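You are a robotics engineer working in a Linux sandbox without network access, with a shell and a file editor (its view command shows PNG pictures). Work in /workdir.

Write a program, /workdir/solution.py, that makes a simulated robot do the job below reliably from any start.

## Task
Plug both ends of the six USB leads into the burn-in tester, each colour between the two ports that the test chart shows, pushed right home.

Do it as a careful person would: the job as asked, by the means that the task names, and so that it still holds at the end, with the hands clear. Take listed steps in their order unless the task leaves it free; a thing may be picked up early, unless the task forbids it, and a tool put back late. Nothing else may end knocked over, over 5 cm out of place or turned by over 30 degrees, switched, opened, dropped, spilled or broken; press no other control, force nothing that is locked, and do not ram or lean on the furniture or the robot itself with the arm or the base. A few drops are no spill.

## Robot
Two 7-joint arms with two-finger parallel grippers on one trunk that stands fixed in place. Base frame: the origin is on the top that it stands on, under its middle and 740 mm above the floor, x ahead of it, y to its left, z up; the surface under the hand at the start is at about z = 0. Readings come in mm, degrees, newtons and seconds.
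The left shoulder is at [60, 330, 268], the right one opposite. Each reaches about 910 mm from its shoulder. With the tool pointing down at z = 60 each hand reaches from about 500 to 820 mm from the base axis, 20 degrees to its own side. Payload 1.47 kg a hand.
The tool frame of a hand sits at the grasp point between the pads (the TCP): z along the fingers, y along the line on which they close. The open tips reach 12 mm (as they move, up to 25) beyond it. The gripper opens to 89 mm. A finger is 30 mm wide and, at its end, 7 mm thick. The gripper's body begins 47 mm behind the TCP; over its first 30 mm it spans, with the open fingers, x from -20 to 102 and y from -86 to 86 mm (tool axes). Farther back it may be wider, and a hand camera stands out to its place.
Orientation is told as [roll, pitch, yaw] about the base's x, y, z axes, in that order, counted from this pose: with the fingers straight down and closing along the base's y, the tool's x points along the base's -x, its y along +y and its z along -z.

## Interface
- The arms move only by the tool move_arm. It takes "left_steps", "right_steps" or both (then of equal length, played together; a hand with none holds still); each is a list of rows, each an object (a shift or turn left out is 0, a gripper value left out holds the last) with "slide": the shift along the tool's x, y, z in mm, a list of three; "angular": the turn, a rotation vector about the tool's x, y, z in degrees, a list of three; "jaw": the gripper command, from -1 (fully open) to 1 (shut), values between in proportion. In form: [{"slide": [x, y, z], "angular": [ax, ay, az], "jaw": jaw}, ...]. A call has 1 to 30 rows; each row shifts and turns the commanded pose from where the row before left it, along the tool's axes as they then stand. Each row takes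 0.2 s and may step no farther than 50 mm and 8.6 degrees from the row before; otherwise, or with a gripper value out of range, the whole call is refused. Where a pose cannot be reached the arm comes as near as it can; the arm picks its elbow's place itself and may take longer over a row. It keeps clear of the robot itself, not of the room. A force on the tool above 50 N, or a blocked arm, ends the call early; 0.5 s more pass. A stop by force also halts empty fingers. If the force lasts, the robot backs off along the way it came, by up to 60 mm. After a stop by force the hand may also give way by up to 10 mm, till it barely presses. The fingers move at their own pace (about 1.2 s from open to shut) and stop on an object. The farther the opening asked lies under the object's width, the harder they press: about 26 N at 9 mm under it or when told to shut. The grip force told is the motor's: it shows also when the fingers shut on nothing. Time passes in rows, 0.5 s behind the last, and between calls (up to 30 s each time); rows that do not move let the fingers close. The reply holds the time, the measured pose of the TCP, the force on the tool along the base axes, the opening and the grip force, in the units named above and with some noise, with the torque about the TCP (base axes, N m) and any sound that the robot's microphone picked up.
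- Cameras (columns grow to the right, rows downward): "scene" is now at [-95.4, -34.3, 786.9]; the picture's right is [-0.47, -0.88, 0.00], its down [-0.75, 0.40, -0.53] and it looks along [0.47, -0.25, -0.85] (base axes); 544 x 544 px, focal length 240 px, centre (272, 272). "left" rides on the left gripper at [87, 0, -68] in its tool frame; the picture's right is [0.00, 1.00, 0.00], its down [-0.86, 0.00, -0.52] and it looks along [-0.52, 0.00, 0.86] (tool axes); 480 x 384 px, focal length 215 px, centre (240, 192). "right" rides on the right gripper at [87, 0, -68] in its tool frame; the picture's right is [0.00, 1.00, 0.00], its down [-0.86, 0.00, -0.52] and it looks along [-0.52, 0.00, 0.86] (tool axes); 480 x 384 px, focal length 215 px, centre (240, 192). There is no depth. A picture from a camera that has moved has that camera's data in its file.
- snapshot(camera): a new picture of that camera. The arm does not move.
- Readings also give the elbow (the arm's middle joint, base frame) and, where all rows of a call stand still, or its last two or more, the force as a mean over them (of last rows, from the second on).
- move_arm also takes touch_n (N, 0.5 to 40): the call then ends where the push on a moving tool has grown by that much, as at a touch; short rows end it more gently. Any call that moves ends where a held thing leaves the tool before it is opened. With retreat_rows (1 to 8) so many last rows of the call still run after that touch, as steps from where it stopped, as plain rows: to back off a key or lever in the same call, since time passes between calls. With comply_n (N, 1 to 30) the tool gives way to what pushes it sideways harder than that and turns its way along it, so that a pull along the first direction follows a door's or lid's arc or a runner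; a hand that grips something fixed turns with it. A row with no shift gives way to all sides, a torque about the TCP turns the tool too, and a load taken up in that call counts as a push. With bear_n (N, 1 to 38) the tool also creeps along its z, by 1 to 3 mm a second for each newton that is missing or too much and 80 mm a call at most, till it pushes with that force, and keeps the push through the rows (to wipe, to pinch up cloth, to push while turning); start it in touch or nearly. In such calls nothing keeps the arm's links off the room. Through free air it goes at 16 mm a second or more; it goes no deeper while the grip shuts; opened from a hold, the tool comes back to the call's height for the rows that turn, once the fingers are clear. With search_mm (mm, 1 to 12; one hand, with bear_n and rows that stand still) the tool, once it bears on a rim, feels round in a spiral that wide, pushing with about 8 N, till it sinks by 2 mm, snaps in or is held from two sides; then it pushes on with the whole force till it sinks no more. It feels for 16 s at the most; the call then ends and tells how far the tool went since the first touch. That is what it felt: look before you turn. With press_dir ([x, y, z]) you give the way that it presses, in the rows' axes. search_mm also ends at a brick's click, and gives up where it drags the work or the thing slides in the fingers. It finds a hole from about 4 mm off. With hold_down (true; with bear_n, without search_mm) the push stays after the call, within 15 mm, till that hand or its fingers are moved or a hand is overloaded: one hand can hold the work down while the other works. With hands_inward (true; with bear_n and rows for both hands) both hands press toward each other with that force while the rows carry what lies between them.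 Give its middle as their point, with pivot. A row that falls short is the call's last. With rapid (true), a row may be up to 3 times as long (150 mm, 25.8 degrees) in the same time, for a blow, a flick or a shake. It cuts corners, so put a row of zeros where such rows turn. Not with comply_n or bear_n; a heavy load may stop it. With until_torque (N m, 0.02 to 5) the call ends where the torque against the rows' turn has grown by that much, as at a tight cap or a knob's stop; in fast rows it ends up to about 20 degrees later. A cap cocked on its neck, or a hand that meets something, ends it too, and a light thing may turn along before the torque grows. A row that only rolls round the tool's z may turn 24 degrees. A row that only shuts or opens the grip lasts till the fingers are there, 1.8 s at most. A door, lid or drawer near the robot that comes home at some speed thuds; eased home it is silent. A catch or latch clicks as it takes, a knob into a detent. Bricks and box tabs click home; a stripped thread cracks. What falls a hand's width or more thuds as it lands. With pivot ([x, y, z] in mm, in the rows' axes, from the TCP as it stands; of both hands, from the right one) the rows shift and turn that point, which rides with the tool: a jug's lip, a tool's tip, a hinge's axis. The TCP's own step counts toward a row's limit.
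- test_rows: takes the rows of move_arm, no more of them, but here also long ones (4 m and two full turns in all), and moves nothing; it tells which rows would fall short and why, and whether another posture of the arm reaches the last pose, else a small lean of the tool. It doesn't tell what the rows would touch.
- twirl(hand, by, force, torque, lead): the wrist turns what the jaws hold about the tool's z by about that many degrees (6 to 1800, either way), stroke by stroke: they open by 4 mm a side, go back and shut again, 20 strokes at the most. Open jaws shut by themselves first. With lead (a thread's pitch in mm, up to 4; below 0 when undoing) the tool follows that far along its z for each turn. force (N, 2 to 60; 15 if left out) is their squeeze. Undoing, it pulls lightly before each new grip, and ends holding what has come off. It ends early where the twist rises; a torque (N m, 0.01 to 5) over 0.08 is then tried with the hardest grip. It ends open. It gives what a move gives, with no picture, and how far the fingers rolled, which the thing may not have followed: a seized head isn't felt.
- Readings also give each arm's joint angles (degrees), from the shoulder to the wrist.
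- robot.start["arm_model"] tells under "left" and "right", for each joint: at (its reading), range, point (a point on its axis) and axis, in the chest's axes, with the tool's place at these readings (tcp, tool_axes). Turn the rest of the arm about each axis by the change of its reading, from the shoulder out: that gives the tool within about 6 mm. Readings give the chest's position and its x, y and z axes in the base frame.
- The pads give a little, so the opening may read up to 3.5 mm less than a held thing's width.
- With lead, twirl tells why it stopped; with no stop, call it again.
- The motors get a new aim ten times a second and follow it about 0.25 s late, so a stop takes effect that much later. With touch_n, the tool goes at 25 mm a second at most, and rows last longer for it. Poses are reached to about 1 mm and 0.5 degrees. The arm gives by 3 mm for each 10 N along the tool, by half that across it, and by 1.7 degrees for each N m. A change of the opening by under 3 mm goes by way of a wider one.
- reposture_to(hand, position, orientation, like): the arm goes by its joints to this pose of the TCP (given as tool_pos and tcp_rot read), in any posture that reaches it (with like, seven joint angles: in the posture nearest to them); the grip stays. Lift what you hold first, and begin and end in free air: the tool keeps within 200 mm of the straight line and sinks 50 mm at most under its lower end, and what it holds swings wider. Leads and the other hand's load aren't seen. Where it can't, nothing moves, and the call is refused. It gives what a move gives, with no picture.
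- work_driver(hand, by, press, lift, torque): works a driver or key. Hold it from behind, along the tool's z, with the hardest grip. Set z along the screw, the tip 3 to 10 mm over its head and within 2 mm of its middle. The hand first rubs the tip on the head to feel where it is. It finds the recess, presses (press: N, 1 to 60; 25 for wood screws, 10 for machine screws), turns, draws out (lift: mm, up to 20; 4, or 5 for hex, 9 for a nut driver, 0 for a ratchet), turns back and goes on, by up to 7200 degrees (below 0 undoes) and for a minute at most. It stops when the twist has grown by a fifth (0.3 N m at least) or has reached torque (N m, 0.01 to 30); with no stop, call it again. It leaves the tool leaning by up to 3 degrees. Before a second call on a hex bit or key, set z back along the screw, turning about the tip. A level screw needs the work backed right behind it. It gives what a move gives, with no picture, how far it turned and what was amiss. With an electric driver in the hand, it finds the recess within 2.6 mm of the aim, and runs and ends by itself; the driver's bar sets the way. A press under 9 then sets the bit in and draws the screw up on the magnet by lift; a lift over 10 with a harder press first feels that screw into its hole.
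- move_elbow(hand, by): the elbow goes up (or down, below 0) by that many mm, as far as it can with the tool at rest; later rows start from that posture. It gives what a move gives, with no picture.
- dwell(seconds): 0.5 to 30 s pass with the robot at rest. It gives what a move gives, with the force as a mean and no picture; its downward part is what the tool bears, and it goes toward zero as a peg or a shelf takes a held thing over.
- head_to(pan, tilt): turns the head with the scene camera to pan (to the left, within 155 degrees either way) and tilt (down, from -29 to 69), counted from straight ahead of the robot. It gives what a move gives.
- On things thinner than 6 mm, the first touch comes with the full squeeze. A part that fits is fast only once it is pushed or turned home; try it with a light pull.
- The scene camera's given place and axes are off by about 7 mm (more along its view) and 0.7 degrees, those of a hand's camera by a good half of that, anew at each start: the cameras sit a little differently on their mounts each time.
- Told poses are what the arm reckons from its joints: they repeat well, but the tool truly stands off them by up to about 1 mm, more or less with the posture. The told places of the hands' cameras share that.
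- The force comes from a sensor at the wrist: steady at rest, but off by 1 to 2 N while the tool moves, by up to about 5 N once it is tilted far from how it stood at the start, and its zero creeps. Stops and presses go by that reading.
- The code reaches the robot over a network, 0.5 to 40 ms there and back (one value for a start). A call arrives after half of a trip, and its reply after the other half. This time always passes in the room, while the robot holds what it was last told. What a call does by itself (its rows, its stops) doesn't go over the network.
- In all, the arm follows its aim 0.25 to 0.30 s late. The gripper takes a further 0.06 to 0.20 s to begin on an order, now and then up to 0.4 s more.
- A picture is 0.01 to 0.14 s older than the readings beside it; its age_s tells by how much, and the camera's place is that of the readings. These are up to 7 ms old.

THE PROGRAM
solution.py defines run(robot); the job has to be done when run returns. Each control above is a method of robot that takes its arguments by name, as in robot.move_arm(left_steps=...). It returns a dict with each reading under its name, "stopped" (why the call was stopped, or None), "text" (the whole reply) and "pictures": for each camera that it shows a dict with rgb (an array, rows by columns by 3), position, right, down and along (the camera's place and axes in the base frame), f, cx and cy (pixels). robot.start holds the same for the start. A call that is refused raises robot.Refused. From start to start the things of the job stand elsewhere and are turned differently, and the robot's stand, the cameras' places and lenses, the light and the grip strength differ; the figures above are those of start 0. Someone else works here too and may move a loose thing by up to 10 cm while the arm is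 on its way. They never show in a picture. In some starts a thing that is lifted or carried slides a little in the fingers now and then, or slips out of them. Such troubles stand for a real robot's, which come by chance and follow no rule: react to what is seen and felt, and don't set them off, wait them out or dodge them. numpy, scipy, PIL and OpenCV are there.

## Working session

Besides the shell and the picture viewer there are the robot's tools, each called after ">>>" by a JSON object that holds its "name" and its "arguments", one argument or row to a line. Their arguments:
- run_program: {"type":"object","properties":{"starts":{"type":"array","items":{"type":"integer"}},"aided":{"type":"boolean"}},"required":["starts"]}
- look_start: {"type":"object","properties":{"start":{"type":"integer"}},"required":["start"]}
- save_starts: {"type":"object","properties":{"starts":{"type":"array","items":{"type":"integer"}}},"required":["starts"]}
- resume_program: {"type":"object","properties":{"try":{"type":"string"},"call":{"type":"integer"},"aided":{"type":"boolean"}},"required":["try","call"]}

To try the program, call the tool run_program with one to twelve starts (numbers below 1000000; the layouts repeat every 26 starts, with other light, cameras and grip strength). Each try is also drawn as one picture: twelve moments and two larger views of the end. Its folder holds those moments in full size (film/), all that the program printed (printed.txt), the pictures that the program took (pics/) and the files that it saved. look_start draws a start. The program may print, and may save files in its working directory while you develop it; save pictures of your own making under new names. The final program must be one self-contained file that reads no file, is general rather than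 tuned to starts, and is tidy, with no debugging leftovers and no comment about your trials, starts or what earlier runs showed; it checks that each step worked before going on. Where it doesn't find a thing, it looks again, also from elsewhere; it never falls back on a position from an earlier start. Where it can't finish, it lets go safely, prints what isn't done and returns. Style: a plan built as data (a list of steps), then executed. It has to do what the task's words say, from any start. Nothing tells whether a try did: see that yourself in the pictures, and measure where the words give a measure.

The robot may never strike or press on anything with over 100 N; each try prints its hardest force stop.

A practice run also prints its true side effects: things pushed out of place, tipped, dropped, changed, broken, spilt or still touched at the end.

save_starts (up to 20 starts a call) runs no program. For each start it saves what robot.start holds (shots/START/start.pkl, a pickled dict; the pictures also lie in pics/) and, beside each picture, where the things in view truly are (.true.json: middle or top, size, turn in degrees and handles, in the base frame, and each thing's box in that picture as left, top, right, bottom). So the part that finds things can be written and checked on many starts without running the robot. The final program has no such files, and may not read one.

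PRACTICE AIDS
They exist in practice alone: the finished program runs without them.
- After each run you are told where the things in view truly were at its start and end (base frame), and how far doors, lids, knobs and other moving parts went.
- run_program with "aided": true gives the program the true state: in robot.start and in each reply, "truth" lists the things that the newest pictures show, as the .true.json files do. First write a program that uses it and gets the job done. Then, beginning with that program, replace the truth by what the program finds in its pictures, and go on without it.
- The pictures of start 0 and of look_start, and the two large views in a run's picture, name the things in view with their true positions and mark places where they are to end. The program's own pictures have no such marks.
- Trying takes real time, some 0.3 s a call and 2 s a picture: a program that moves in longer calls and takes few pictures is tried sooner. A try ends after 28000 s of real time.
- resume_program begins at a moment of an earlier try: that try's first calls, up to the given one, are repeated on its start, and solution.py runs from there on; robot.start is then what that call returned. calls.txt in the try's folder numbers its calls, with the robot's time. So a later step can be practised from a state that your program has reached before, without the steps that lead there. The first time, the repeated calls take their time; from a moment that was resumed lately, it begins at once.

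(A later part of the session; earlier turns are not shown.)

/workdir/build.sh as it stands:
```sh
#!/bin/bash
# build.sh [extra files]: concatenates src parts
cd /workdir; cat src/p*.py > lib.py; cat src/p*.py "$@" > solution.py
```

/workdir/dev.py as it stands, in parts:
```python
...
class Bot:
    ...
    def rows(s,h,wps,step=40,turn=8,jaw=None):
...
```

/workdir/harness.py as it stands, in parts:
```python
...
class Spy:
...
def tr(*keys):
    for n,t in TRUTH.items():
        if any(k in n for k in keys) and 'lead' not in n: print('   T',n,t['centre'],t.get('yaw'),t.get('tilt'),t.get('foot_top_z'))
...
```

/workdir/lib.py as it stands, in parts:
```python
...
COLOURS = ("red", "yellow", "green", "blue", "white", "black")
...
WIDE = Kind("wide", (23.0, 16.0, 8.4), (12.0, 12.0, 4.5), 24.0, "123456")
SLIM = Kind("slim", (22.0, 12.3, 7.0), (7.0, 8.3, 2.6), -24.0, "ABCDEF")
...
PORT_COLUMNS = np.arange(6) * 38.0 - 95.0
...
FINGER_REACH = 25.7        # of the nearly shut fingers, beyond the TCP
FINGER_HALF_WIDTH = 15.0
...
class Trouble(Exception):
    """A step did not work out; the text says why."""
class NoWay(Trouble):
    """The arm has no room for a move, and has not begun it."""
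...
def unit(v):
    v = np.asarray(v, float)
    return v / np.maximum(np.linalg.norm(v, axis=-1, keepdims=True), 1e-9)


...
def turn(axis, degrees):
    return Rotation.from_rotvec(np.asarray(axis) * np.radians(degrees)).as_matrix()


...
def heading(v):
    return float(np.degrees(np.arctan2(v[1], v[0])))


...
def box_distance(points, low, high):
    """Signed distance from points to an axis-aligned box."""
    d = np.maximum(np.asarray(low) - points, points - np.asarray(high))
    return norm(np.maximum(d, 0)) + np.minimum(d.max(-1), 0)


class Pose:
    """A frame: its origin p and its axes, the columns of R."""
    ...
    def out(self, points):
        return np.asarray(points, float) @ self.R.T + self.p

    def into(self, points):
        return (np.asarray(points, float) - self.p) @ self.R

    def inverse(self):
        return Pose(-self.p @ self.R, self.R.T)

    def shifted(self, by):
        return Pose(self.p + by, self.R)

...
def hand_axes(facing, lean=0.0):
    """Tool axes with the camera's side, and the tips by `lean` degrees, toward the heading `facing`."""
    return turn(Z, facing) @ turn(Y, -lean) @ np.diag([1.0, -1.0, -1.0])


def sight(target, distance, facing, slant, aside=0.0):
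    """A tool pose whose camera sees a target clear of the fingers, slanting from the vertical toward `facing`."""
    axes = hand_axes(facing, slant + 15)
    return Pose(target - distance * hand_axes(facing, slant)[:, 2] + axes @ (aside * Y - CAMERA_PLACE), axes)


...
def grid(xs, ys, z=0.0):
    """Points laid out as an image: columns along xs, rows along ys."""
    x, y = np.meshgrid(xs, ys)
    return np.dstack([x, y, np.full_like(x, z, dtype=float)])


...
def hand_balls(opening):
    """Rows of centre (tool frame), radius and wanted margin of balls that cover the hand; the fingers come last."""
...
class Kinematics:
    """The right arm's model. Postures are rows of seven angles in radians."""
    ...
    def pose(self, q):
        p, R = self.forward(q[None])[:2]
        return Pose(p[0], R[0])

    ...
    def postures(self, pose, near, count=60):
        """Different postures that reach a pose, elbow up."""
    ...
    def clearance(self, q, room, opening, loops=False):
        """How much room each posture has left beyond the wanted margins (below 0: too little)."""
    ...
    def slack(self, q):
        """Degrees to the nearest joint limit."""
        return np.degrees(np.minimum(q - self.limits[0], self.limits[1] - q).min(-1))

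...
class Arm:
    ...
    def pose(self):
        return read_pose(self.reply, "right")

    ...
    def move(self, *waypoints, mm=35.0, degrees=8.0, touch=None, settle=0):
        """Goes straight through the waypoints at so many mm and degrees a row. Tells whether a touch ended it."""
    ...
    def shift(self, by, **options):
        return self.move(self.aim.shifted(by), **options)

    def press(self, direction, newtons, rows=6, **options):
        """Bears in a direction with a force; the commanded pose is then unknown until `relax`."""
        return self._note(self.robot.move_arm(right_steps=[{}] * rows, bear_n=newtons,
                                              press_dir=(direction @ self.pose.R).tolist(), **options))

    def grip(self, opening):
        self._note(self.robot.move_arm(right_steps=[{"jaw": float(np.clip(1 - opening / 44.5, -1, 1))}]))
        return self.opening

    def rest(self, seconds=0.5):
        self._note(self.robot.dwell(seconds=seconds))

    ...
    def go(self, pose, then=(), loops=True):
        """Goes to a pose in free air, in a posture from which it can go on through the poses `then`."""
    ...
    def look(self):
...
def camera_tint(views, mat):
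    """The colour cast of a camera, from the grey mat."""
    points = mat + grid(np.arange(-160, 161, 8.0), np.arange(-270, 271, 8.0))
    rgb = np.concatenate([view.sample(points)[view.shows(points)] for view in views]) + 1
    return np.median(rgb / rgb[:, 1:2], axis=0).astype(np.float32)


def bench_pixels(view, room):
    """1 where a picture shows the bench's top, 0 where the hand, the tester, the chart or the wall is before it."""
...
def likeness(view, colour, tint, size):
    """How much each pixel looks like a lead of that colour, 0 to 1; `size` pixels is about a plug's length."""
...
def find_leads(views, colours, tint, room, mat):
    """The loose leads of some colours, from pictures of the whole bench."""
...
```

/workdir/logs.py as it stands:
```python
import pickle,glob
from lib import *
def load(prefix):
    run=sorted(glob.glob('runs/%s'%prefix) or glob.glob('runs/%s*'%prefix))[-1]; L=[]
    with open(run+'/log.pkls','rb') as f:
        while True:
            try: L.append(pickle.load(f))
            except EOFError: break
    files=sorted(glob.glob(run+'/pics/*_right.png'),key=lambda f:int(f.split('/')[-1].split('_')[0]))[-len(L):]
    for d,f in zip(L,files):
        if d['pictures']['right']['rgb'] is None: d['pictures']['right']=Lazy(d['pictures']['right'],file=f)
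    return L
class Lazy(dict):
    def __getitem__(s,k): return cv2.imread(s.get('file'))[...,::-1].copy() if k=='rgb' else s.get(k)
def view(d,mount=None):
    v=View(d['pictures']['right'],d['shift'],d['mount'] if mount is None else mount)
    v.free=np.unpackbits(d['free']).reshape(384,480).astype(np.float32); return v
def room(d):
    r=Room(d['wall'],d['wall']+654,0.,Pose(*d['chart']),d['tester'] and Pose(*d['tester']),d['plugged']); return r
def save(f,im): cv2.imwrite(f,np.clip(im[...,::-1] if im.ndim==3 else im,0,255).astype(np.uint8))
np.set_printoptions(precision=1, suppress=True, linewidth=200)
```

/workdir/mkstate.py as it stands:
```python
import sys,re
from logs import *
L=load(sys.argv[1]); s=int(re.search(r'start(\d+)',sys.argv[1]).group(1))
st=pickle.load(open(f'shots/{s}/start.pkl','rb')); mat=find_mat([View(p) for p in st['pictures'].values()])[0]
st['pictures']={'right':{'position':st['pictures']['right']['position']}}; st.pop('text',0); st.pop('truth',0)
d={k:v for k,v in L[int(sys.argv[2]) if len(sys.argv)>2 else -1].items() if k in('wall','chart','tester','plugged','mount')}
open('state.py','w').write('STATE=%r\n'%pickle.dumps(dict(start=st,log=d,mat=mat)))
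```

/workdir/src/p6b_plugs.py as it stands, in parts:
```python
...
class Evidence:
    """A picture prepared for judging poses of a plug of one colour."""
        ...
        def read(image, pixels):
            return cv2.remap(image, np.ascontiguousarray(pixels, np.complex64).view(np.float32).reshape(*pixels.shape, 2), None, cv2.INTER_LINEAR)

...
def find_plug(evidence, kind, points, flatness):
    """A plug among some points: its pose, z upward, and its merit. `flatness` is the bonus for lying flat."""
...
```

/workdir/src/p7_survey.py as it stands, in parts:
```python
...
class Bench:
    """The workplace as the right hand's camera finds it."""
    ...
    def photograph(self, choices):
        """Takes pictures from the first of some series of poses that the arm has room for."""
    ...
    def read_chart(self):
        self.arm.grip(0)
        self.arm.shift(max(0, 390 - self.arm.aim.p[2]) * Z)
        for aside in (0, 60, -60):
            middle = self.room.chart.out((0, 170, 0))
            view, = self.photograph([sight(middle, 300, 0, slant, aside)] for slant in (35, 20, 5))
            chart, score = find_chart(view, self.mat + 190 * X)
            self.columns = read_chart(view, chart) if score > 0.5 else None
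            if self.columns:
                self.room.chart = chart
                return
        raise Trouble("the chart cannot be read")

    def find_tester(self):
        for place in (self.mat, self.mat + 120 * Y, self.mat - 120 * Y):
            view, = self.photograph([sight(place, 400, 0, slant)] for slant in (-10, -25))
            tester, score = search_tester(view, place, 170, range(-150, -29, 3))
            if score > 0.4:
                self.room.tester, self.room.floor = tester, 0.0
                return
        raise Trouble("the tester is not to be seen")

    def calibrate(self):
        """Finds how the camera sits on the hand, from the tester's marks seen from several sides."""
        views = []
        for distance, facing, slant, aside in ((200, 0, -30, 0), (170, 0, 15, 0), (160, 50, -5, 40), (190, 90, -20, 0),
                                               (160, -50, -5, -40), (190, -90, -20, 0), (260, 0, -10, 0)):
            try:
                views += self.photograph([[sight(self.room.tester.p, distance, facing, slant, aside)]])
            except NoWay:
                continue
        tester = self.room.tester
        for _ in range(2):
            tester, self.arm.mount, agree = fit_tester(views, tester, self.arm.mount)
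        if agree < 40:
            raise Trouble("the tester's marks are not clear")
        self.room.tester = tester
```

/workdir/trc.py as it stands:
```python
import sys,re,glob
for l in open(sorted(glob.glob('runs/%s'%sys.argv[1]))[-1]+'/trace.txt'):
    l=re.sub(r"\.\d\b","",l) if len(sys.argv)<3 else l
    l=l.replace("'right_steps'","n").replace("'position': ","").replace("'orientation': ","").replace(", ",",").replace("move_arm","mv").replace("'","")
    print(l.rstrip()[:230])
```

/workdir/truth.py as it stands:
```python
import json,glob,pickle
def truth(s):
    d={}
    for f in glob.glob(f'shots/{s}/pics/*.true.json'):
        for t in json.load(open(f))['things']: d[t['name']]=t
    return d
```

```bash
cd /workdir
python3 - <<'EOF'
s=open('src/p7_survey.py').read()
s=s.replace('''        self.arm.grip(0)
        self.arm.shift(max(0, 390 - self.arm.aim.p[2]) * Z)
        for aside in (0, 60, -60):''','''        for aside in (0, 60, -60):''')
s=s.replace('''    def find_tester(self):
''','''    def find_tester(self):
        self.arm.grip(0)
        self.arm.shift(max(0, 390 - self.arm.aim.p[2]) * Z)
''')
s=s.replace('''        self.room.tester = tester

''','''        self.room.tester, self.tint = tester, camera_tint(views, self.mat)

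    def evidence(self, view, colour):
        view.bench = bench_pixels(view, self.room)
        return Evidence(view, likeness(view, colour, self.tint, 40))

    def survey_leads(self, colours):
        views = []
        for offset in ((200, 170), (30, 170), (-150, 170), (-150, -170), (30, -170), (200, -170)):
            try:
                views += self.photograph([sight(self.mat + (*offset, 0), 320, 0, slant, aside)] for slant in (0, -15, -30, -40) for aside in (0, -60))
            except NoWay:
                continue
        for view in views:
            view.bench = bench_pixels(view, self.room)
        return find_leads(views, colours, self.tint, self.room, self.mat)

    def locate_plug(self, colour, kind, near, facing, reach=30, top=30, flatness=0.0):
        """Looks for a plug near a place from three sides."""
        views = self.photograph([sight(near, distance, side, slant, aside) for aside in asides]
                                for distance in (150 + reach, 200 + reach) for side in (facing, 0) for slant in (-5, 20, -30)
                                for asides in ((-80, 0, 80), (-120, -50, 20), (120, 50, -20)))
        span = np.arange(-reach, reach + 1, 2.0)
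        points = np.stack([grid(span + near[0], span + near[1], z) for z in np.arange(2, top, 2.0)])
        evidence = [self.evidence(view, colour) for view in views]
        return (*find_plug(evidence, kind, points, flatness), evidence)

''')
open('src/p7_survey.py','w').write(s)
EOF
cat > src/p8_skills.py <<'EOF'

# ---------------------------------------------------------------- handling plugs

LOW_CORNER = np.array([-FINGER_HALF_WIDTH, 0.0, FINGER_REACH])    # of the fingers, in the tool frame


def grasp_pose(plug, kind, angle):
    """The tool's pose that takes a plug by its sides, the fingers at `angle` to it and short of its shoulder."""
    axes = hand_axes(0, 90 - angle)
    back = min(1.0 + 2 * FINGER_HALF_WIDTH * np.sin(np.radians(angle)), 26.0)
    for under in np.arange(-9.0, 0.1, 0.25):
        tool = plug @ Pose((-back, 0, under) - axes @ LOW_CORNER, axes)
        half = kind.body[1] / 2 + 12
        if tool.out([(s * FINGER_HALF_WIDTH, t * half, FINGER_REACH) for s in (-1, 1) for t in (-1, 1)])[:, 2].min() > 0:
            break
    return tool


def port_pose(tester, kind, column):
    """The pose of a plug that sits home in a port, its z toward the tester's nearer side."""
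    outward = np.sign(kind.row) * Y
    return tester @ Pose((PORT_COLUMNS[column], kind.row, 1.0), np.column_stack([-Z, np.cross(outward, -Z), outward]))


def squared(held):
    """A plug's pose in the tool frame once the fingers have shut on its sides."""
    along = unit(held.R[:, 0] * (1, 0, 1))
    across = np.sign(held.R[1, 1]) * Y
    return Pose(held.p * (1, 0, 1), np.column_stack([along, across, np.cross(along, across)]))


EOF
cat > exp.py <<'EOF'
def truth_pose(c,k):
    g=TRUTH[f'{c} {k.name} plug']; G=Pose(g['centre'],turn(Z,g['yaw']+(90 if k is WIDE else -90))@turn(Y,90-g['tilt']))
    return G@Pose([(k.body[0]-k.shell[0])/2,0,0])
def desc(P): return '%s head %.0f dip %.0f roll %.0f'%(P.p,heading(P.R[:,0]),-np.degrees(np.arcsin(P.R[2,0])),np.degrees(np.arcsin(P.R[2,1])))
def pick(b,plug,kind,angles,after):
    arm=b.arm; arm.grip(kind.body[1]+10)
    for a in angles:
        g=grasp_pose(plug,kind,a); held=g.inverse()@plug
        try: arm.go(g.shifted(120*Z),then=[g]+[p@held.inverse() for p in after]); break
        except NoWay: continue
    else: raise NoWay('no grasp')
    arm.move(g.shifted(22*Z),settle=2); arm.look()
    if arm.move(g.shifted(-2.5*Z),mm=3,touch=3): arm.shift(1.5*Z)
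    else: arm.move(g)
    w=arm.grip(0); held=squared(arm.pose.inverse()@plug); arm.look()
    print('  pick a',a,'w',w,'dz %.1f'%(arm.pose.p[2]-g.p[2]))
    if abs(w-kind.body[1])>2: raise Trouble('bad grip')
    return held
def insert(b,c,kind,held):
    arm=b.arm; T=b.room.tester; port=port_pose(T,kind,b.columns[c,kind]); home=port@held.inverse(); L=kind.shell[0]
    depth=lambda:L-T.into((arm.pose@held).p)[2]
    arm.move(home.shifted((L+4)*Z),settle=2); arm.look()
    arm.move(home.shifted((L-6)*Z),mm=2,touch=4); d0=depth()
    if d0<2.5: arm.press(-Z,12,rows=3,search_mm=4)
    d1=depth(); arm.heard=[]; arm.press(-Z,22); d2=depth()
    print('  insert %.1f %.1f %.1f'%(d0,d1,d2),arm.heard,'off',port.into((arm.pose@held).p)[1:]); arm.look()
    arm.grip(kind.body[1]+9); arm.aim=arm.pose
    arm.shift(-25*arm.aim.R[:,2]+25*port.R[:,2]+10*Z,mm=15); arm.look(); arm.shift(150*Z+10*port.R[:,2]); arm.aim=arm.pose
    b.room.plugged.append((PORT_COLUMNS[b.columns[c,kind]],kind.row))
def one(b,c,lead,D,az=0):
    arm=b.arm; T=b.room.tester; TAG[0]=c+' slim'
    plug,m,_=b.locate_plug(c,SLIM,lead.plugs[SLIM].p,180,flatness=.1); print(c,desc(plug),round(m,2),'call',b.robot.n)
    port=port_pose(T,SLIM,b.columns[c,SLIM]); out=turn(Z,az)@T.R[:,1]; land=port.p*(1,1,0)+D*out; Rl=turn(Z,heading(-out))
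    way=[plug.shifted(100*Z-20*plug.R[:,0]),plug.shifted(250*Z-120*plug.R[:,0]),plug.shifted(400*Z-120*plug.R[:,0]),Pose(land-90*out+400*Z,Rl),Pose(land-90*out+200*Z,Rl),port.shifted(50*Z),port]
    held=pick(b,plug,SLIM,(20,25,15,30,35),way)
    arm.move(*[p@held.inverse() for p in way[:-3]]); arm.rest(1); b.robot.snapshot(camera='scene'); print('  hang',(arm.pose@held).into(TRUTH[c+' wide plug']['centre']),TRUTH[c+' wide plug']['tilt'])
    arm.move(*[p@held.inverse() for p in way[-3:-1]],mm=15,degrees=6)
    insert(b,c,SLIM,held); TAG[0]=c+' wide'
    plug,m,_=b.locate_plug(c,WIDE,land,heading(out),reach=70,top=90); tr(c)
    print('  landed D',D,T.into(plug.p)-T.into(port.p),desc(plug),round(m,2),'call',b.robot.n)
    port=port_pose(T,WIDE,b.columns[c,WIDE]); way=[plug.shifted(60*Z),port.shifted(60*Z+30*port.R[:,2]),port.shifted(30*Z),port]
    if plug.R[:,2]@(out+Z)<0: plug=plug@Pose(R=turn(X,180))
    held=pick(b,plug,WIDE,(30,35,25,40,20),way)
    arm.move(*[p@held.inverse() for p in way[:-1]],mm=15,degrees=6)
    insert(b,c,WIDE,held); tr(c+' wide')
def run(robot):
    robot=Spy(robot); b=Bench(robot)
    for f in (b.park_left_arm,b.find_tester,b.calibrate,b.read_chart):
        TAG[0]=f.__name__; f()
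    T=b.room.tester; TAG[0]='over'; leads=b.survey_leads(COLOURS); print('SURVEY',robot.n)
    for c,D in (('yellow',170),('white',150),('blue',130),('green',170),('red',150)):
        try: one(b,c,leads[c],D)
        except NoWay as e: print('  NOWAY',e)
EOF
./build.sh harness.py exp.py; python3 -c "import solution"
```

```text
(no output)
```

>>> {"name": "run_program", "arguments": {
  "starts": [1,7,10],
  "aided": true
}}

```text
start 1: the program ran to its end; ended at 86 s after 70 calls; force stops 0; side effects: none; picture: runs/014_start1/film.png
truly, at the start (base frame, mm): red usb lead middle [319.0, -153.0, 2.0]; red wide plug middle [460.0, -132.0, 4.0], turned -81.0 degrees; red slim plug middle [182.0, -174.0, 4.0], turned -81.0 degrees; yellow usb lead middle [454.0, -509.0, 2.0]; yellow wide plug middle [594.0, -532.0, 4.0], turned -100.0 degrees; yellow slim plug middle [315.0, -492.0, 4.0], turned -94.0 degrees; green usb lead middle [286.0, -76.0, 2.0]; green wide plug middle [424.0, -41.0, 4.0], turned -76.0 degrees; green slim plug middle [151.0, -109.0, 4.0], turned -76.0 degrees; blue usb lead middle [445.0, -587.0, 2.0]; blue wide plug middle [587.0, -574.0, 4.0], turned -84.0 degrees; blue slim plug middle [306.0, -601.0, 4.0], turned -84.0 degrees; white usb lead middle [396.0, -109.0, 2.0]; white wide plug middle [539.0, -106.0, 4.0], turned -89.0 degrees; white slim plug middle [257.0, -112.0, 4.0], turned -89.0 degrees; black usb lead middle [376.0, -458.0, 2.0]
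truly, at the end (base frame, mm): red usb lead middle [319.0, -153.0, 2.0]; red wide plug middle [460.0, -132.0, 4.0], turned -81.0 degrees; red slim plug middle [182.0, -174.0, 4.0], turned -81.0 degrees; yellow slim plug middle [315.0, -492.0, 4.0], turned -94.0 degrees; green usb lead middle [286.0, -76.0, 2.0]; green wide plug middle [424.0, -41.0, 4.0], turned -76.0 degrees; green slim plug middle [151.0, -109.0, 4.0], turned -76.0 degrees; blue usb lead middle [445.0, -587.0, 2.0]; white usb lead middle [396.0, -109.0, 2.0]; white wide plug middle [539.0, -106.0, 4.0], turned -89.0 degrees; white slim plug middle [257.0, -112.0, 4.0], turned -89.0 degrees; black usb lead middle [376.0, -458.0, 2.0]; yoke thumb nut middle [280.0, 49.0, 8.0], turned -90.0 degrees; heat guard middle [375.0, 49.0, 24.0], turned -90.0 degrees; pegged anvil middle [260.0, 133.0, 19.0], turned -86.0 degrees; burn-in tester middle [352.0, -297.0, 25.0], turned -58.0 degrees
SURVEY 35
yellow [ 308.5 -492.6    2.2] head 175 dip -0 roll 0 0.68 call 43
  NOWAY no grasp
white [ 250.  -112.4    2.1] head -179 dip 0 roll 0 0.65 call 53
  NOWAY no grasp
  NOWAY no room for the camera
green [ 143.5 -111.4    1.5] head -167 dip -0 roll 0 0.64 call 60
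  NOWAY no grasp
red [ 174.2 -175.1    1.6] head -172 dip -0 roll 0 0.67 call 69
  NOWAY no grasp

start 7: the program ran to its end; ended at 96 s after 74 calls; force stops 0; side effects: none; picture: runs/014_start7/film.png
truly, at the start (base frame, mm): red usb lead middle [326.0, -18.0, 2.0]; red wide plug middle [467.0, -5.0, 4.0], turned -88.0 degrees; red slim plug middle [186.0, -27.0, 4.0], turned -88.0 degrees; yellow usb lead middle [337.0, -379.0, 4.0]; yellow wide plug middle [476.0, -407.0, 4.0], turned -100.0 degrees; yellow slim plug middle [200.0, -364.0, 4.0], turned -90.0 degrees; green usb lead middle [256.0, 25.0, 2.0]; green wide plug middle [392.0, 65.0, 4.0], turned -73.0 degrees; green slim plug middle [122.0, -16.0, 4.0], turned -73.0 degrees; blue usb lead middle [449.0, -468.0, 2.0]; blue wide plug middle [591.0, -463.0, 4.0], turned -88.0 degrees; blue slim plug middle [310.0, -472.0, 4.0], turned -88.0 degrees; white usb lead middle [369.0, -24.0, 3.0]; white wide plug middle [506.0, -57.0, 4.0], turned -97.0 degrees; white slim plug middle [237.0, 19.0, 6.0], turned -109.0 degrees; black usb lead middle [391.0, -381.0, 2.0]
truly, at the end (base frame, mm): red usb lead middle [326.0, -18.0, 2.0]; red wide plug middle [467.0, -5.0, 4.0], turned -88.0 degrees; red slim plug middle [186.0, -27.0, 4.0], turned -88.0 degrees; yellow usb lead middle [337.0, -379.0, 4.0]; yellow wide plug middle [476.0, -407.0, 4.0], turned -100.0 degrees; green usb lead middle [256.0, 25.0, 2.0]; green wide plug middle [392.0, 65.0, 4.0], turned -73.0 degrees; green slim plug middle [122.0, -16.0, 4.0], turned -73.0 degrees; blue usb lead middle [449.0, -468.0, 2.0]; blue wide plug middle [591.0, -463.0, 4.0], turned -88.0 degrees; white usb lead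 middle [369.0, -24.0, 3.0]; white wide plug middle [506.0, -57.0, 4.0], turned -97.0 degrees; white slim plug middle [237.0, 19.0, 6.0], turned -109.0 degrees; black usb lead middle [391.0, -381.0, 2.0]; black wide plug middle [529.0, -346.0, 4.0], turned -79.0 degrees; yoke thumb nut middle [280.0, 149.0, 8.0], turned -90.0 degrees
SURVEY 39
yellow [ 192.6 -365.2    2.3] head -180 dip -0 roll -0 0.65 call 49
  NOWAY no grasp
white [230.1  20.7   3.7] head 162 dip -0 roll -0 0.67 call 59
  NOWAY no grasp
  NOWAY no room for the camera
green [115.6 -18.5   2.4] head -163 dip 0 roll 0 0.65 call 66
  NOWAY no grasp
red [179.3 -27.3   2.7] head -178 dip -0 roll 0 0.66 call 73
  NOWAY no grasp

start 10: the program crashed; ended at 90 s after 65 calls; force stops 1, the hardest at 50 N; side effects: lt tester is still touched; picture: runs/014_start10/film.png
truly, at the start (base frame, mm): red usb lead middle [326.0, -16.0, 2.0]; red wide plug middle [468.0, -19.0, 4.0], turned -88.0 degrees; red slim plug middle [189.0, 4.0, 4.0], turned -101.0 degrees; yellow usb lead middle [300.0, -389.0, 2.0]; yellow wide plug middle [442.0, -397.0, 4.0], turned -94.0 degrees; green usb lead middle [350.0, 65.0, 2.0]; green wide plug middle [492.0, 79.0, 4.0], turned -84.0 degrees; green slim plug middle [211.0, 51.0, 4.0], turned -84.0 degrees; blue usb lead middle [382.0, -434.0, 2.0]; blue wide plug middle [525.0, -435.0, 4.0], turned -90.0 degrees; white usb lead middle [393.0, -6.0, 3.0]; white wide plug middle [535.0, 1.0, 4.0], turned -90.0 degrees; white slim plug middle [258.0, -35.0, 4.0], turned -71.0 degrees; black usb lead middle [443.0, -379.0, 2.0]; black wide plug middle [584.0, -394.0, 4.0], turned -96.0 degrees; black slim plug middle [304.0, -365.0, 4.0],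 turned -96.0 degrees
truly, at the end (base frame, mm): red usb lead middle [326.0, -16.0, 2.0]; red wide plug middle [468.0, -19.0, 4.0], turned -88.0 degrees; red slim plug middle [189.0, 4.0, 4.0], turned -101.0 degrees; yellow usb lead middle [300.0, -389.0, 2.0]; yellow wide plug middle [442.0, -397.0, 4.0], turned -94.0 degrees; yellow slim plug middle [161.0, -380.0, 4.0], turned -94.0 degrees; green usb lead middle [350.0, 65.0, 2.0]; green wide plug middle [492.0, 79.0, 4.0], turned -84.0 degrees; green slim plug middle [211.0, 51.0, 4.0], turned -84.0 degrees; blue usb lead middle [382.0, -434.0, 2.0]; blue wide plug middle [525.0, -435.0, 4.0], turned -90.0 degrees; blue slim plug middle [243.0, -433.0, 4.0], turned -90.0 degrees; white usb lead middle [393.0, -6.0, 3.0]; white wide plug middle [535.0, 1.0, 4.0], turned -90.0 degrees; white slim plug middle [258.0, -35.0, 4.0], turned -71.0 degrees; black usb lead middle [443.0, -379.0, 2.0]
SURVEY 43
yellow [ 153.8 -379.3    3. ] head 176 dip -0 roll 0 0.63 call 51
  NOWAY no grasp
white [250.8 -36.6   3.5] head -161 dip 0 roll -0 0.57 call 60
  NOWAY no grasp
  REPOSTURE off [ 78.  -1. -65. 127.   1.  40.  -4.] [ 48.  -1. -36. 127.   2.  40.  -5.]
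  STOP 90 reposture_to stopped (right hand): the force on the tool passed its limit at 50 N (the readings are from after the stop); the commanded pose is now the measured on [434.1, -264.6, 77.4] [80, 13, -69, 137, 14, 49, 54] [-0.3, -1.0, 1.9]
Traceback (most recent call last):
  File "solution.py", line 1169, in run
    try: one(b,c,leads[c],D)
         ~~~^^^^^^^^^^^^^^^^
  File "solution.py", line 1149, in one
    plug,m,_=b.locate_plug(c,SLIM,lead.plugs[SLIM].p,180,flatness=.1); print(c,desc(plug),round(m,2),'call',b.robot.n)
             ~~~~~~~~~~~~~^^^^^^^^^^^^^^^^^^^^^^^^^^^^^^^^^^^^^^^^^^^
  File "solution.py", line 1039, in locate_plug
    views = self.photograph([sight(near, distance, side, slant, aside) for aside in asides]
  File "solution.py", line 974, in photograph
    self.arm.go(poses[0], then=poses[1:])
    ~~~~~~~~~~~^^^^^^^^^^^^^^^^^^^^^^^^^^
  File "solution.py", line 489, in go
    self.take_posture(found[0])
    ~~~~~~~~~~~~~~~~~^^^^^^^^^^
  File "solution.py", line 478, in take_posture
    raise Trouble(f"the arm was stopped ({stopped})")
<run_path>.Trouble: the arm was stopped (stopped (right hand): the force on the tool passed its limit at 50 N (the readings are from after the stop); the commanded pose is now the measured one)
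```

```bash
cd /workdir && python3 trc.py 014_start10 | tail -7; cat > t_g.py <<'EOF'
from logs import *
A=load('014_start1'); R=room(A[-1]); st=pickle.load(open('shots/1/start.pkl','rb')); K=Kinematics(st)
q0=np.radians(st['right_joint angles'])
for p,h in (((250,-112,2.1),181),((143,-111,1.5),193),((308,-492,2.2),175)):
  for a in (15,20,30,40):
    plug=Pose(p,turn(Z,h)); g=grasp_pose(plug,SLIM,a); q=K.postures(g,q0,200)
    c=K.clearance(q,R,22.); i=np.argsort(-c)[:2]
    print(p,a,len(q),c[i],np.degrees(q[i]).round().tolist(),K.slack(q[i]))
EOF
python3 t_g.py; grep -h reposture runs/01[34]*/trace.txt | wc -l
```

```text
57 80 white slim mv {n: 4} -> [317,-33,102] [-0,10,-0] q [15,2,31,136,8,50,-140] F [0.33,0.09,-0.29] w 22
59 81 white slim mv {n: 4} -> [317,46,102] [-0,10,-0] q [20,14,33,124,1,51,-127] F [0.21,-0.09,-0] w 22
61 83 white slim mv {n: 1} -> [317,46,102] [-0,10,-0] q [20,14,33,124,1,51,-127] F [0,-0.31,-0.22] w 22
62 85 blue slim reposture_to {[419,-26,121],[-1,0,-54],like: [39,8,0,124,0,47,-86]} -> [420,-26,121] [-1,0,-54] q [38,9,2,124,0,48,-86] F [0,0,0] w 22
63 86 blue slim reposture_to {[499,-113,166],[6,4,-108],like: [58,3,-32,125,0,43,-45]} -> [499,-114,166] [6,4,-108] q [56,4,-30,126,1,44,-45] F [0,0,0] w 22
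64 88 blue slim reposture_to {[548,-215,198],[-1,13,-163],like: [78,-1,-65,127,0,40,-4]} -> [548,-216,198] [-1,13,-164] q [48,-1,-36,127,2,40,-5] F [-0,0,0] w 22
65 90 blue slim reposture_to {[375,-301,50],[18,4,98],like: [87,21,-78,143,20,53,72]} -> [434,-264,77] [9,-2,126] q [80,13,-69,137,14,49,54] F [-0,-1,1] w 21  stopped (right hand): the force on the tool passed its limit at 50 N (t
(250, -112, 2.1) 15 68 [-14.2 -14.2] [[55.0, 56.0, -34.0, 101.0, 40.0, 113.0, 175.0], [-101.0, -89.0, 108.0, 96.0, 62.0, 142.0, 152.0]] [ 0.3 23.2]
(250, -112, 2.1) 20 83 [-13.6 -13.7] [[83.0, 118.0, -98.0, 96.0, 77.0, 167.0, 138.0], [83.0, 118.0, -98.0, 96.0, 77.0, 166.0, 138.0]] [0. 0.]
(250, -112, 2.1) 30 86 [-9.9 -9.9] [[12.0, 69.0, 24.0, 83.0, -175.0, -85.0, 29.0], [-91.0, -116.0, 81.0, 105.0, 80.0, 161.0, 142.0]] [0. 0.]
(250, -112, 2.1) 40 106 [-0.7 -0.8] [[13.0, 59.0, 22.0, 91.0, -175.0, -76.0, 28.0], [13.0, 59.0, 22.0, 91.0, -175.0, -76.0, 28.0]] [0. 0.]
(143, -111, 1.5) 15 79 [6.2 6.1] [[-146.0, -41.0, -175.0, 119.0, 23.0, 92.0, -169.0], [-146.0, -41.0, -175.0, 119.0, 23.0, 92.0, -169.0]] [0. 0.]
(143, -111, 1.5) 20 77 [13.4 13.4] [[175.0, -49.0, -137.0, 124.0, 1.0, 82.0, -146.0], [171.0, -52.0, -133.0, 124.0, -3.0, 82.0, -143.0]] [0. 4.]
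(143, -111, 1.5) 30 90 [21.9 21.9] [[-144.0, -28.0, -175.0, 131.0, 23.0, 79.0, -168.0], [169.0, -42.0, -130.0, 132.0, -2.0, 74.0, -144.0]] [0.  5.6]
(143, -111, 1.5) 40 100 [29.2 29.2] [[-141.0, -19.0, -175.0, 138.0, 23.0, 70.0, -166.0], [-11.0, 31.0, 52.0, 139.0, 1.0, 65.0, -147.0]] [ 0.  27.9]
(308, -492, 2.2) 15 65 [-18.8 -18.8] [[-42.0, 60.0, 29.0, 90.0, -29.0, 116.0, -173.0], [-22.0, 54.0, 4.0, 91.0, -16.0, 109.0, 174.0]] [2.1 1.3]
(308, -492, 2.2) 20 69 [-2.  -2.3] [[175.0, -51.0, 163.0, 97.0, -5.0, 101.0, 163.0], [-41.0, 54.0, 26.0, 95.0, -27.0, 109.0, -175.0]] [0. 0.]
(308, -492, 2.2) 30 73 [11.3 11.1] [[175.0, -42.0, 163.0, 106.0, -5.0, 91.0, 164.0], [175.0, -42.0, 163.0, 106.0, -5.0, 91.0, 164.0]] [0. 0.]
(308, -492, 2.2) 40 82 [11.2 11.2] [[163.0, -32.0, 175.0, 115.0, -11.0, 82.0, 169.0], [44.0, 118.0, -99.0, 108.0, 64.0, 128.0, 102.0]] [0. 0.]
349
```

```bash
cd /workdir && cat > t_g.py <<'EOF'
from logs import *
from multiprocessing import Pool
import sys
def job(a):
    s,h,ang=a
    A=load('013_start%d'%s); R=room(A[-1]); st=pickle.load(open('shots/%d/start.pkl'%s,'rb')); K=Kinematics(st)
    R.plugged=[(u,v) for u in (-95,95) for v in (-24,24)]
    q0=np.radians(st['right_joint angles']); rows=[]
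    for x in range(480,70,-40):
        r=''
        for y in np.arange(R.wall_y+640,R.wall_y+30,-40):
            plug=Pose((x,y,2.5),turn(Z,h)); g=grasp_pose(plug,SLIM,ang)
            if box_distance(R.tester.into(plug.p+30*Z),(-120,-60,-50),(120,60,0))<0: r+='#'; continue
            hb=hand_balls(22)
            if (R.distance(g.out(hb[:,:3]),False)-hb[:,3]).min()<0: r+=' '; continue
            q=K.postures(g,q0,100); q=q[(np.abs(q[:,[0,2]]).max(1)<2.5)]
            if len(q): c=np.minimum(K.clearance(q,R,22.)+5,K.slack(q)-4).max()
            r+='.' if not len(q) or c<5 else 'o' if c<10 else 'O'
        rows.append(r)
    return ['%d h%d a%d'%a]+rows
for s in (2,4):
    M=Pool(2).map(job,[(s,h,20) for h in (0,45,90,135,160,180,200,225,270,315)])
    for i,r in enumerate(zip(*M)): print('%3d'%(520-40*i),'|'.join(x.ljust(16) for x in r))
EOF
export OMP_NUM_THREADS=1 OPENBLAS_NUM_THREADS=1; time python3 t_g.py
```

```text
520 2 h0 a20        |2 h45 a20       |2 h90 a20       |2 h135 a20      |2 h160 a20      |2 h180 a20      |2 h200 a20      |2 h225 a20      |2 h270 a20      |2 h315 a20      
480  .O  ###     oO |.    ###   ..   |.    ###  ..    |     ###   ..   |     ###     .  |     ###      . |     ###      ..|     ###       .|    .###       .|   ..###      .O
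440  .OO ###### .oo |o.   ######..   |.    ######.    |..   ######..   |     ######.O.  |     ######  .o |     ######   ..|   ..######  ...|    .######     |   ..######   .O
400  .OO ###### ... |o.   ######..   |     ######.    |..   ######..   | ..  ###### O.  | ... ###### ..O |  .. ######  ...|   ..######   ..|    .######    .|   . ######   OO
360  ....Oo####.... |OOo.o. ####..   |.      ####.    |O.     ####..   | ..    #### O.  | ..    ####  OO |  ..   ####   ..|   ..  ####    O|    .  ####    .|   ... ####   o.
320  ....o..o...... |.oOo.........   |OO        ..    |o          ..   | .          O.  | ..          OO |  ..         ..o|   ..         .O|    ...        .|   ...OoOO .....
280  ....o......... |Oooo.........   |OO..o.   ...    |.          ..   | O.         O.  | .O         .OO |  .O         .Oo|   ..         ..|    ....OO.   OO|   .......o.o...
240  ....oo........ |..oo.........   |OOo....o....    |...       ...   | O.        oO.  | .OO        OOO |  .OO        .Oo|   ...O.      ..|    ....OOOOOOOo|   .......o.....
200  ....oOo....... |..oO.........   |OOo...oO....    |.o.....  ....   | O...      OO.  | .OO..      OOO |  .OO...     .Oo|   ...OOoo.  ...|    ....OOOOOO..|   .............
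160  .....Oo......o |.............   |Oo..........    |OOOO...oOO...   | O........OOO.  | .OO...... .OOO |  .OOO........Oo|   ...OOOOOOo...|    ....OOOO....|   .............
120 ......OO......O |.............   |o...........    |OOOo..OOOo...   | Oo.Oo...o..O.  | .OOo.o.....OOO |  .OOOO..o....Oo|   ...OOOOo..oOO|    ....OO......|   .............
 80 ......OOO.....O |....ooo......   |............    |O.o..o.......   | OOOOOO.......  | .OOOOOOO....OO |  .OOOOOO....oOo|   ...OOOo.....o|    ............|................
520 4 h0 a20        |4 h45 a20       |4 h90 a20       |4 h135 a20      |4 h160 a20      |4 h180 a20      |4 h200 a20      |4 h225 a20      |4 h270 a20      |4 h315 a20      
480  .oo.      .ooO |..              |                |                |                |                |                |                |                |              ..
440  .Oo        OOO |..       o...   |                |                |                |                |                |                |    .           |   ...o      ...
400  .o         oOO |.          ..   |OOOOOOOO....    |                |                |                |                |                |    ....OOOOOOOO|   ..         ..
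360  ..         oOO |.          ..   |Oo       ...    |.............   |             .  | .            . |  .            .|   .............|    ..        OO|   ..         .o
320  ..         oOO |.          ..   |           .    |.............   | .............  | .............. |  ..............|   .............|    .          .|   .          .O
280  ..  ###### oOO |.    ######..   |     ######.    |oo   ######..   | ... ######...  | ... ######.... |  .O ###### ....|   . ######   oo|    .######    .|   . ######   .O
240  ... ###### OOO |..   ######..   |     ######.    |O.   ######..   | .   ######.O.  | ..  ###### ... |  .O ######  ...|   . ######   OO|    .######    .|   . ######   OO
200  ... ######OOOO |..   ######..   |     ######.    |O    ######..   | O   ###### O.  | .o  ###### ..O |  .O ######  OOo|   . ######   .O|    .######    .|   ..######  .OO
160  o......OOOOOOO |......OOOO...   |.         ..    |.          ..   | O          O.  | .O         oOO |  .O         OOo|   ..         .O|    .          .|   ........OOOOO
120 .O......OOOOOOO |......OOOO...   |............    |.          ..   | O          O.  | .O         oOO |  .O         OOo|   ..         .o|    ..........oO|   ........OOOOO
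 80 OO.....OOOOOOOO |.......OOO...   |......OO....    |.         ...   | O.        .O.  | .O         oOO |  ..         OOo|   ..         ..|    ..........oO|.........ooOOOOO
real	0m10.274s
user	0m17.941s
sys	0m0.085s
```

```bash
cd /workdir
python3 - <<'EOF'
import cv2,numpy as np
from truth import truth
ims=[]
for s in (4,9):
    ims+=[cv2.imread(f'shots/{s}/pics/000_scene.png'),cv2.resize(cv2.imread(f'shots/{s}/pics/000_left.png'),(680,544))]
cv2.imwrite('tmp/a.png',cv2.resize(np.hstack(ims),None,fx=.7,fy=.7,interpolation=cv2.INTER_AREA))
seen=set()
for s in range(26):
    for n,t in truth(s).items():
        if 'plug' not in n and 'lead' not in n and n not in seen: seen.add(n); print(s,n,t['centre'],t.get('size'),t.get('foot_top_z'))
EOF
```

```text
2 small round bulb [515.0, 149.0, 44.0] [45.0, 45.0, 73.0] [7.0, 80.0]
8 test chart [567.0, -306.0, 133.0] [420.0, 193.0, 265.0] [0.0, 265.0]
15 burn-in tester [271.0, -329.0, 26.0] [240.0, 120.0, 50.0] [0.0, 52.0]
15 heat guard [275.0, -1.0, 24.0] [40.0, 40.0, 32.0] [8.0, 40.0]
15 lamp parts block [345.0, -1.0, 14.0] [54.0, 200.0, 28.0] [0.0, 28.0]
```

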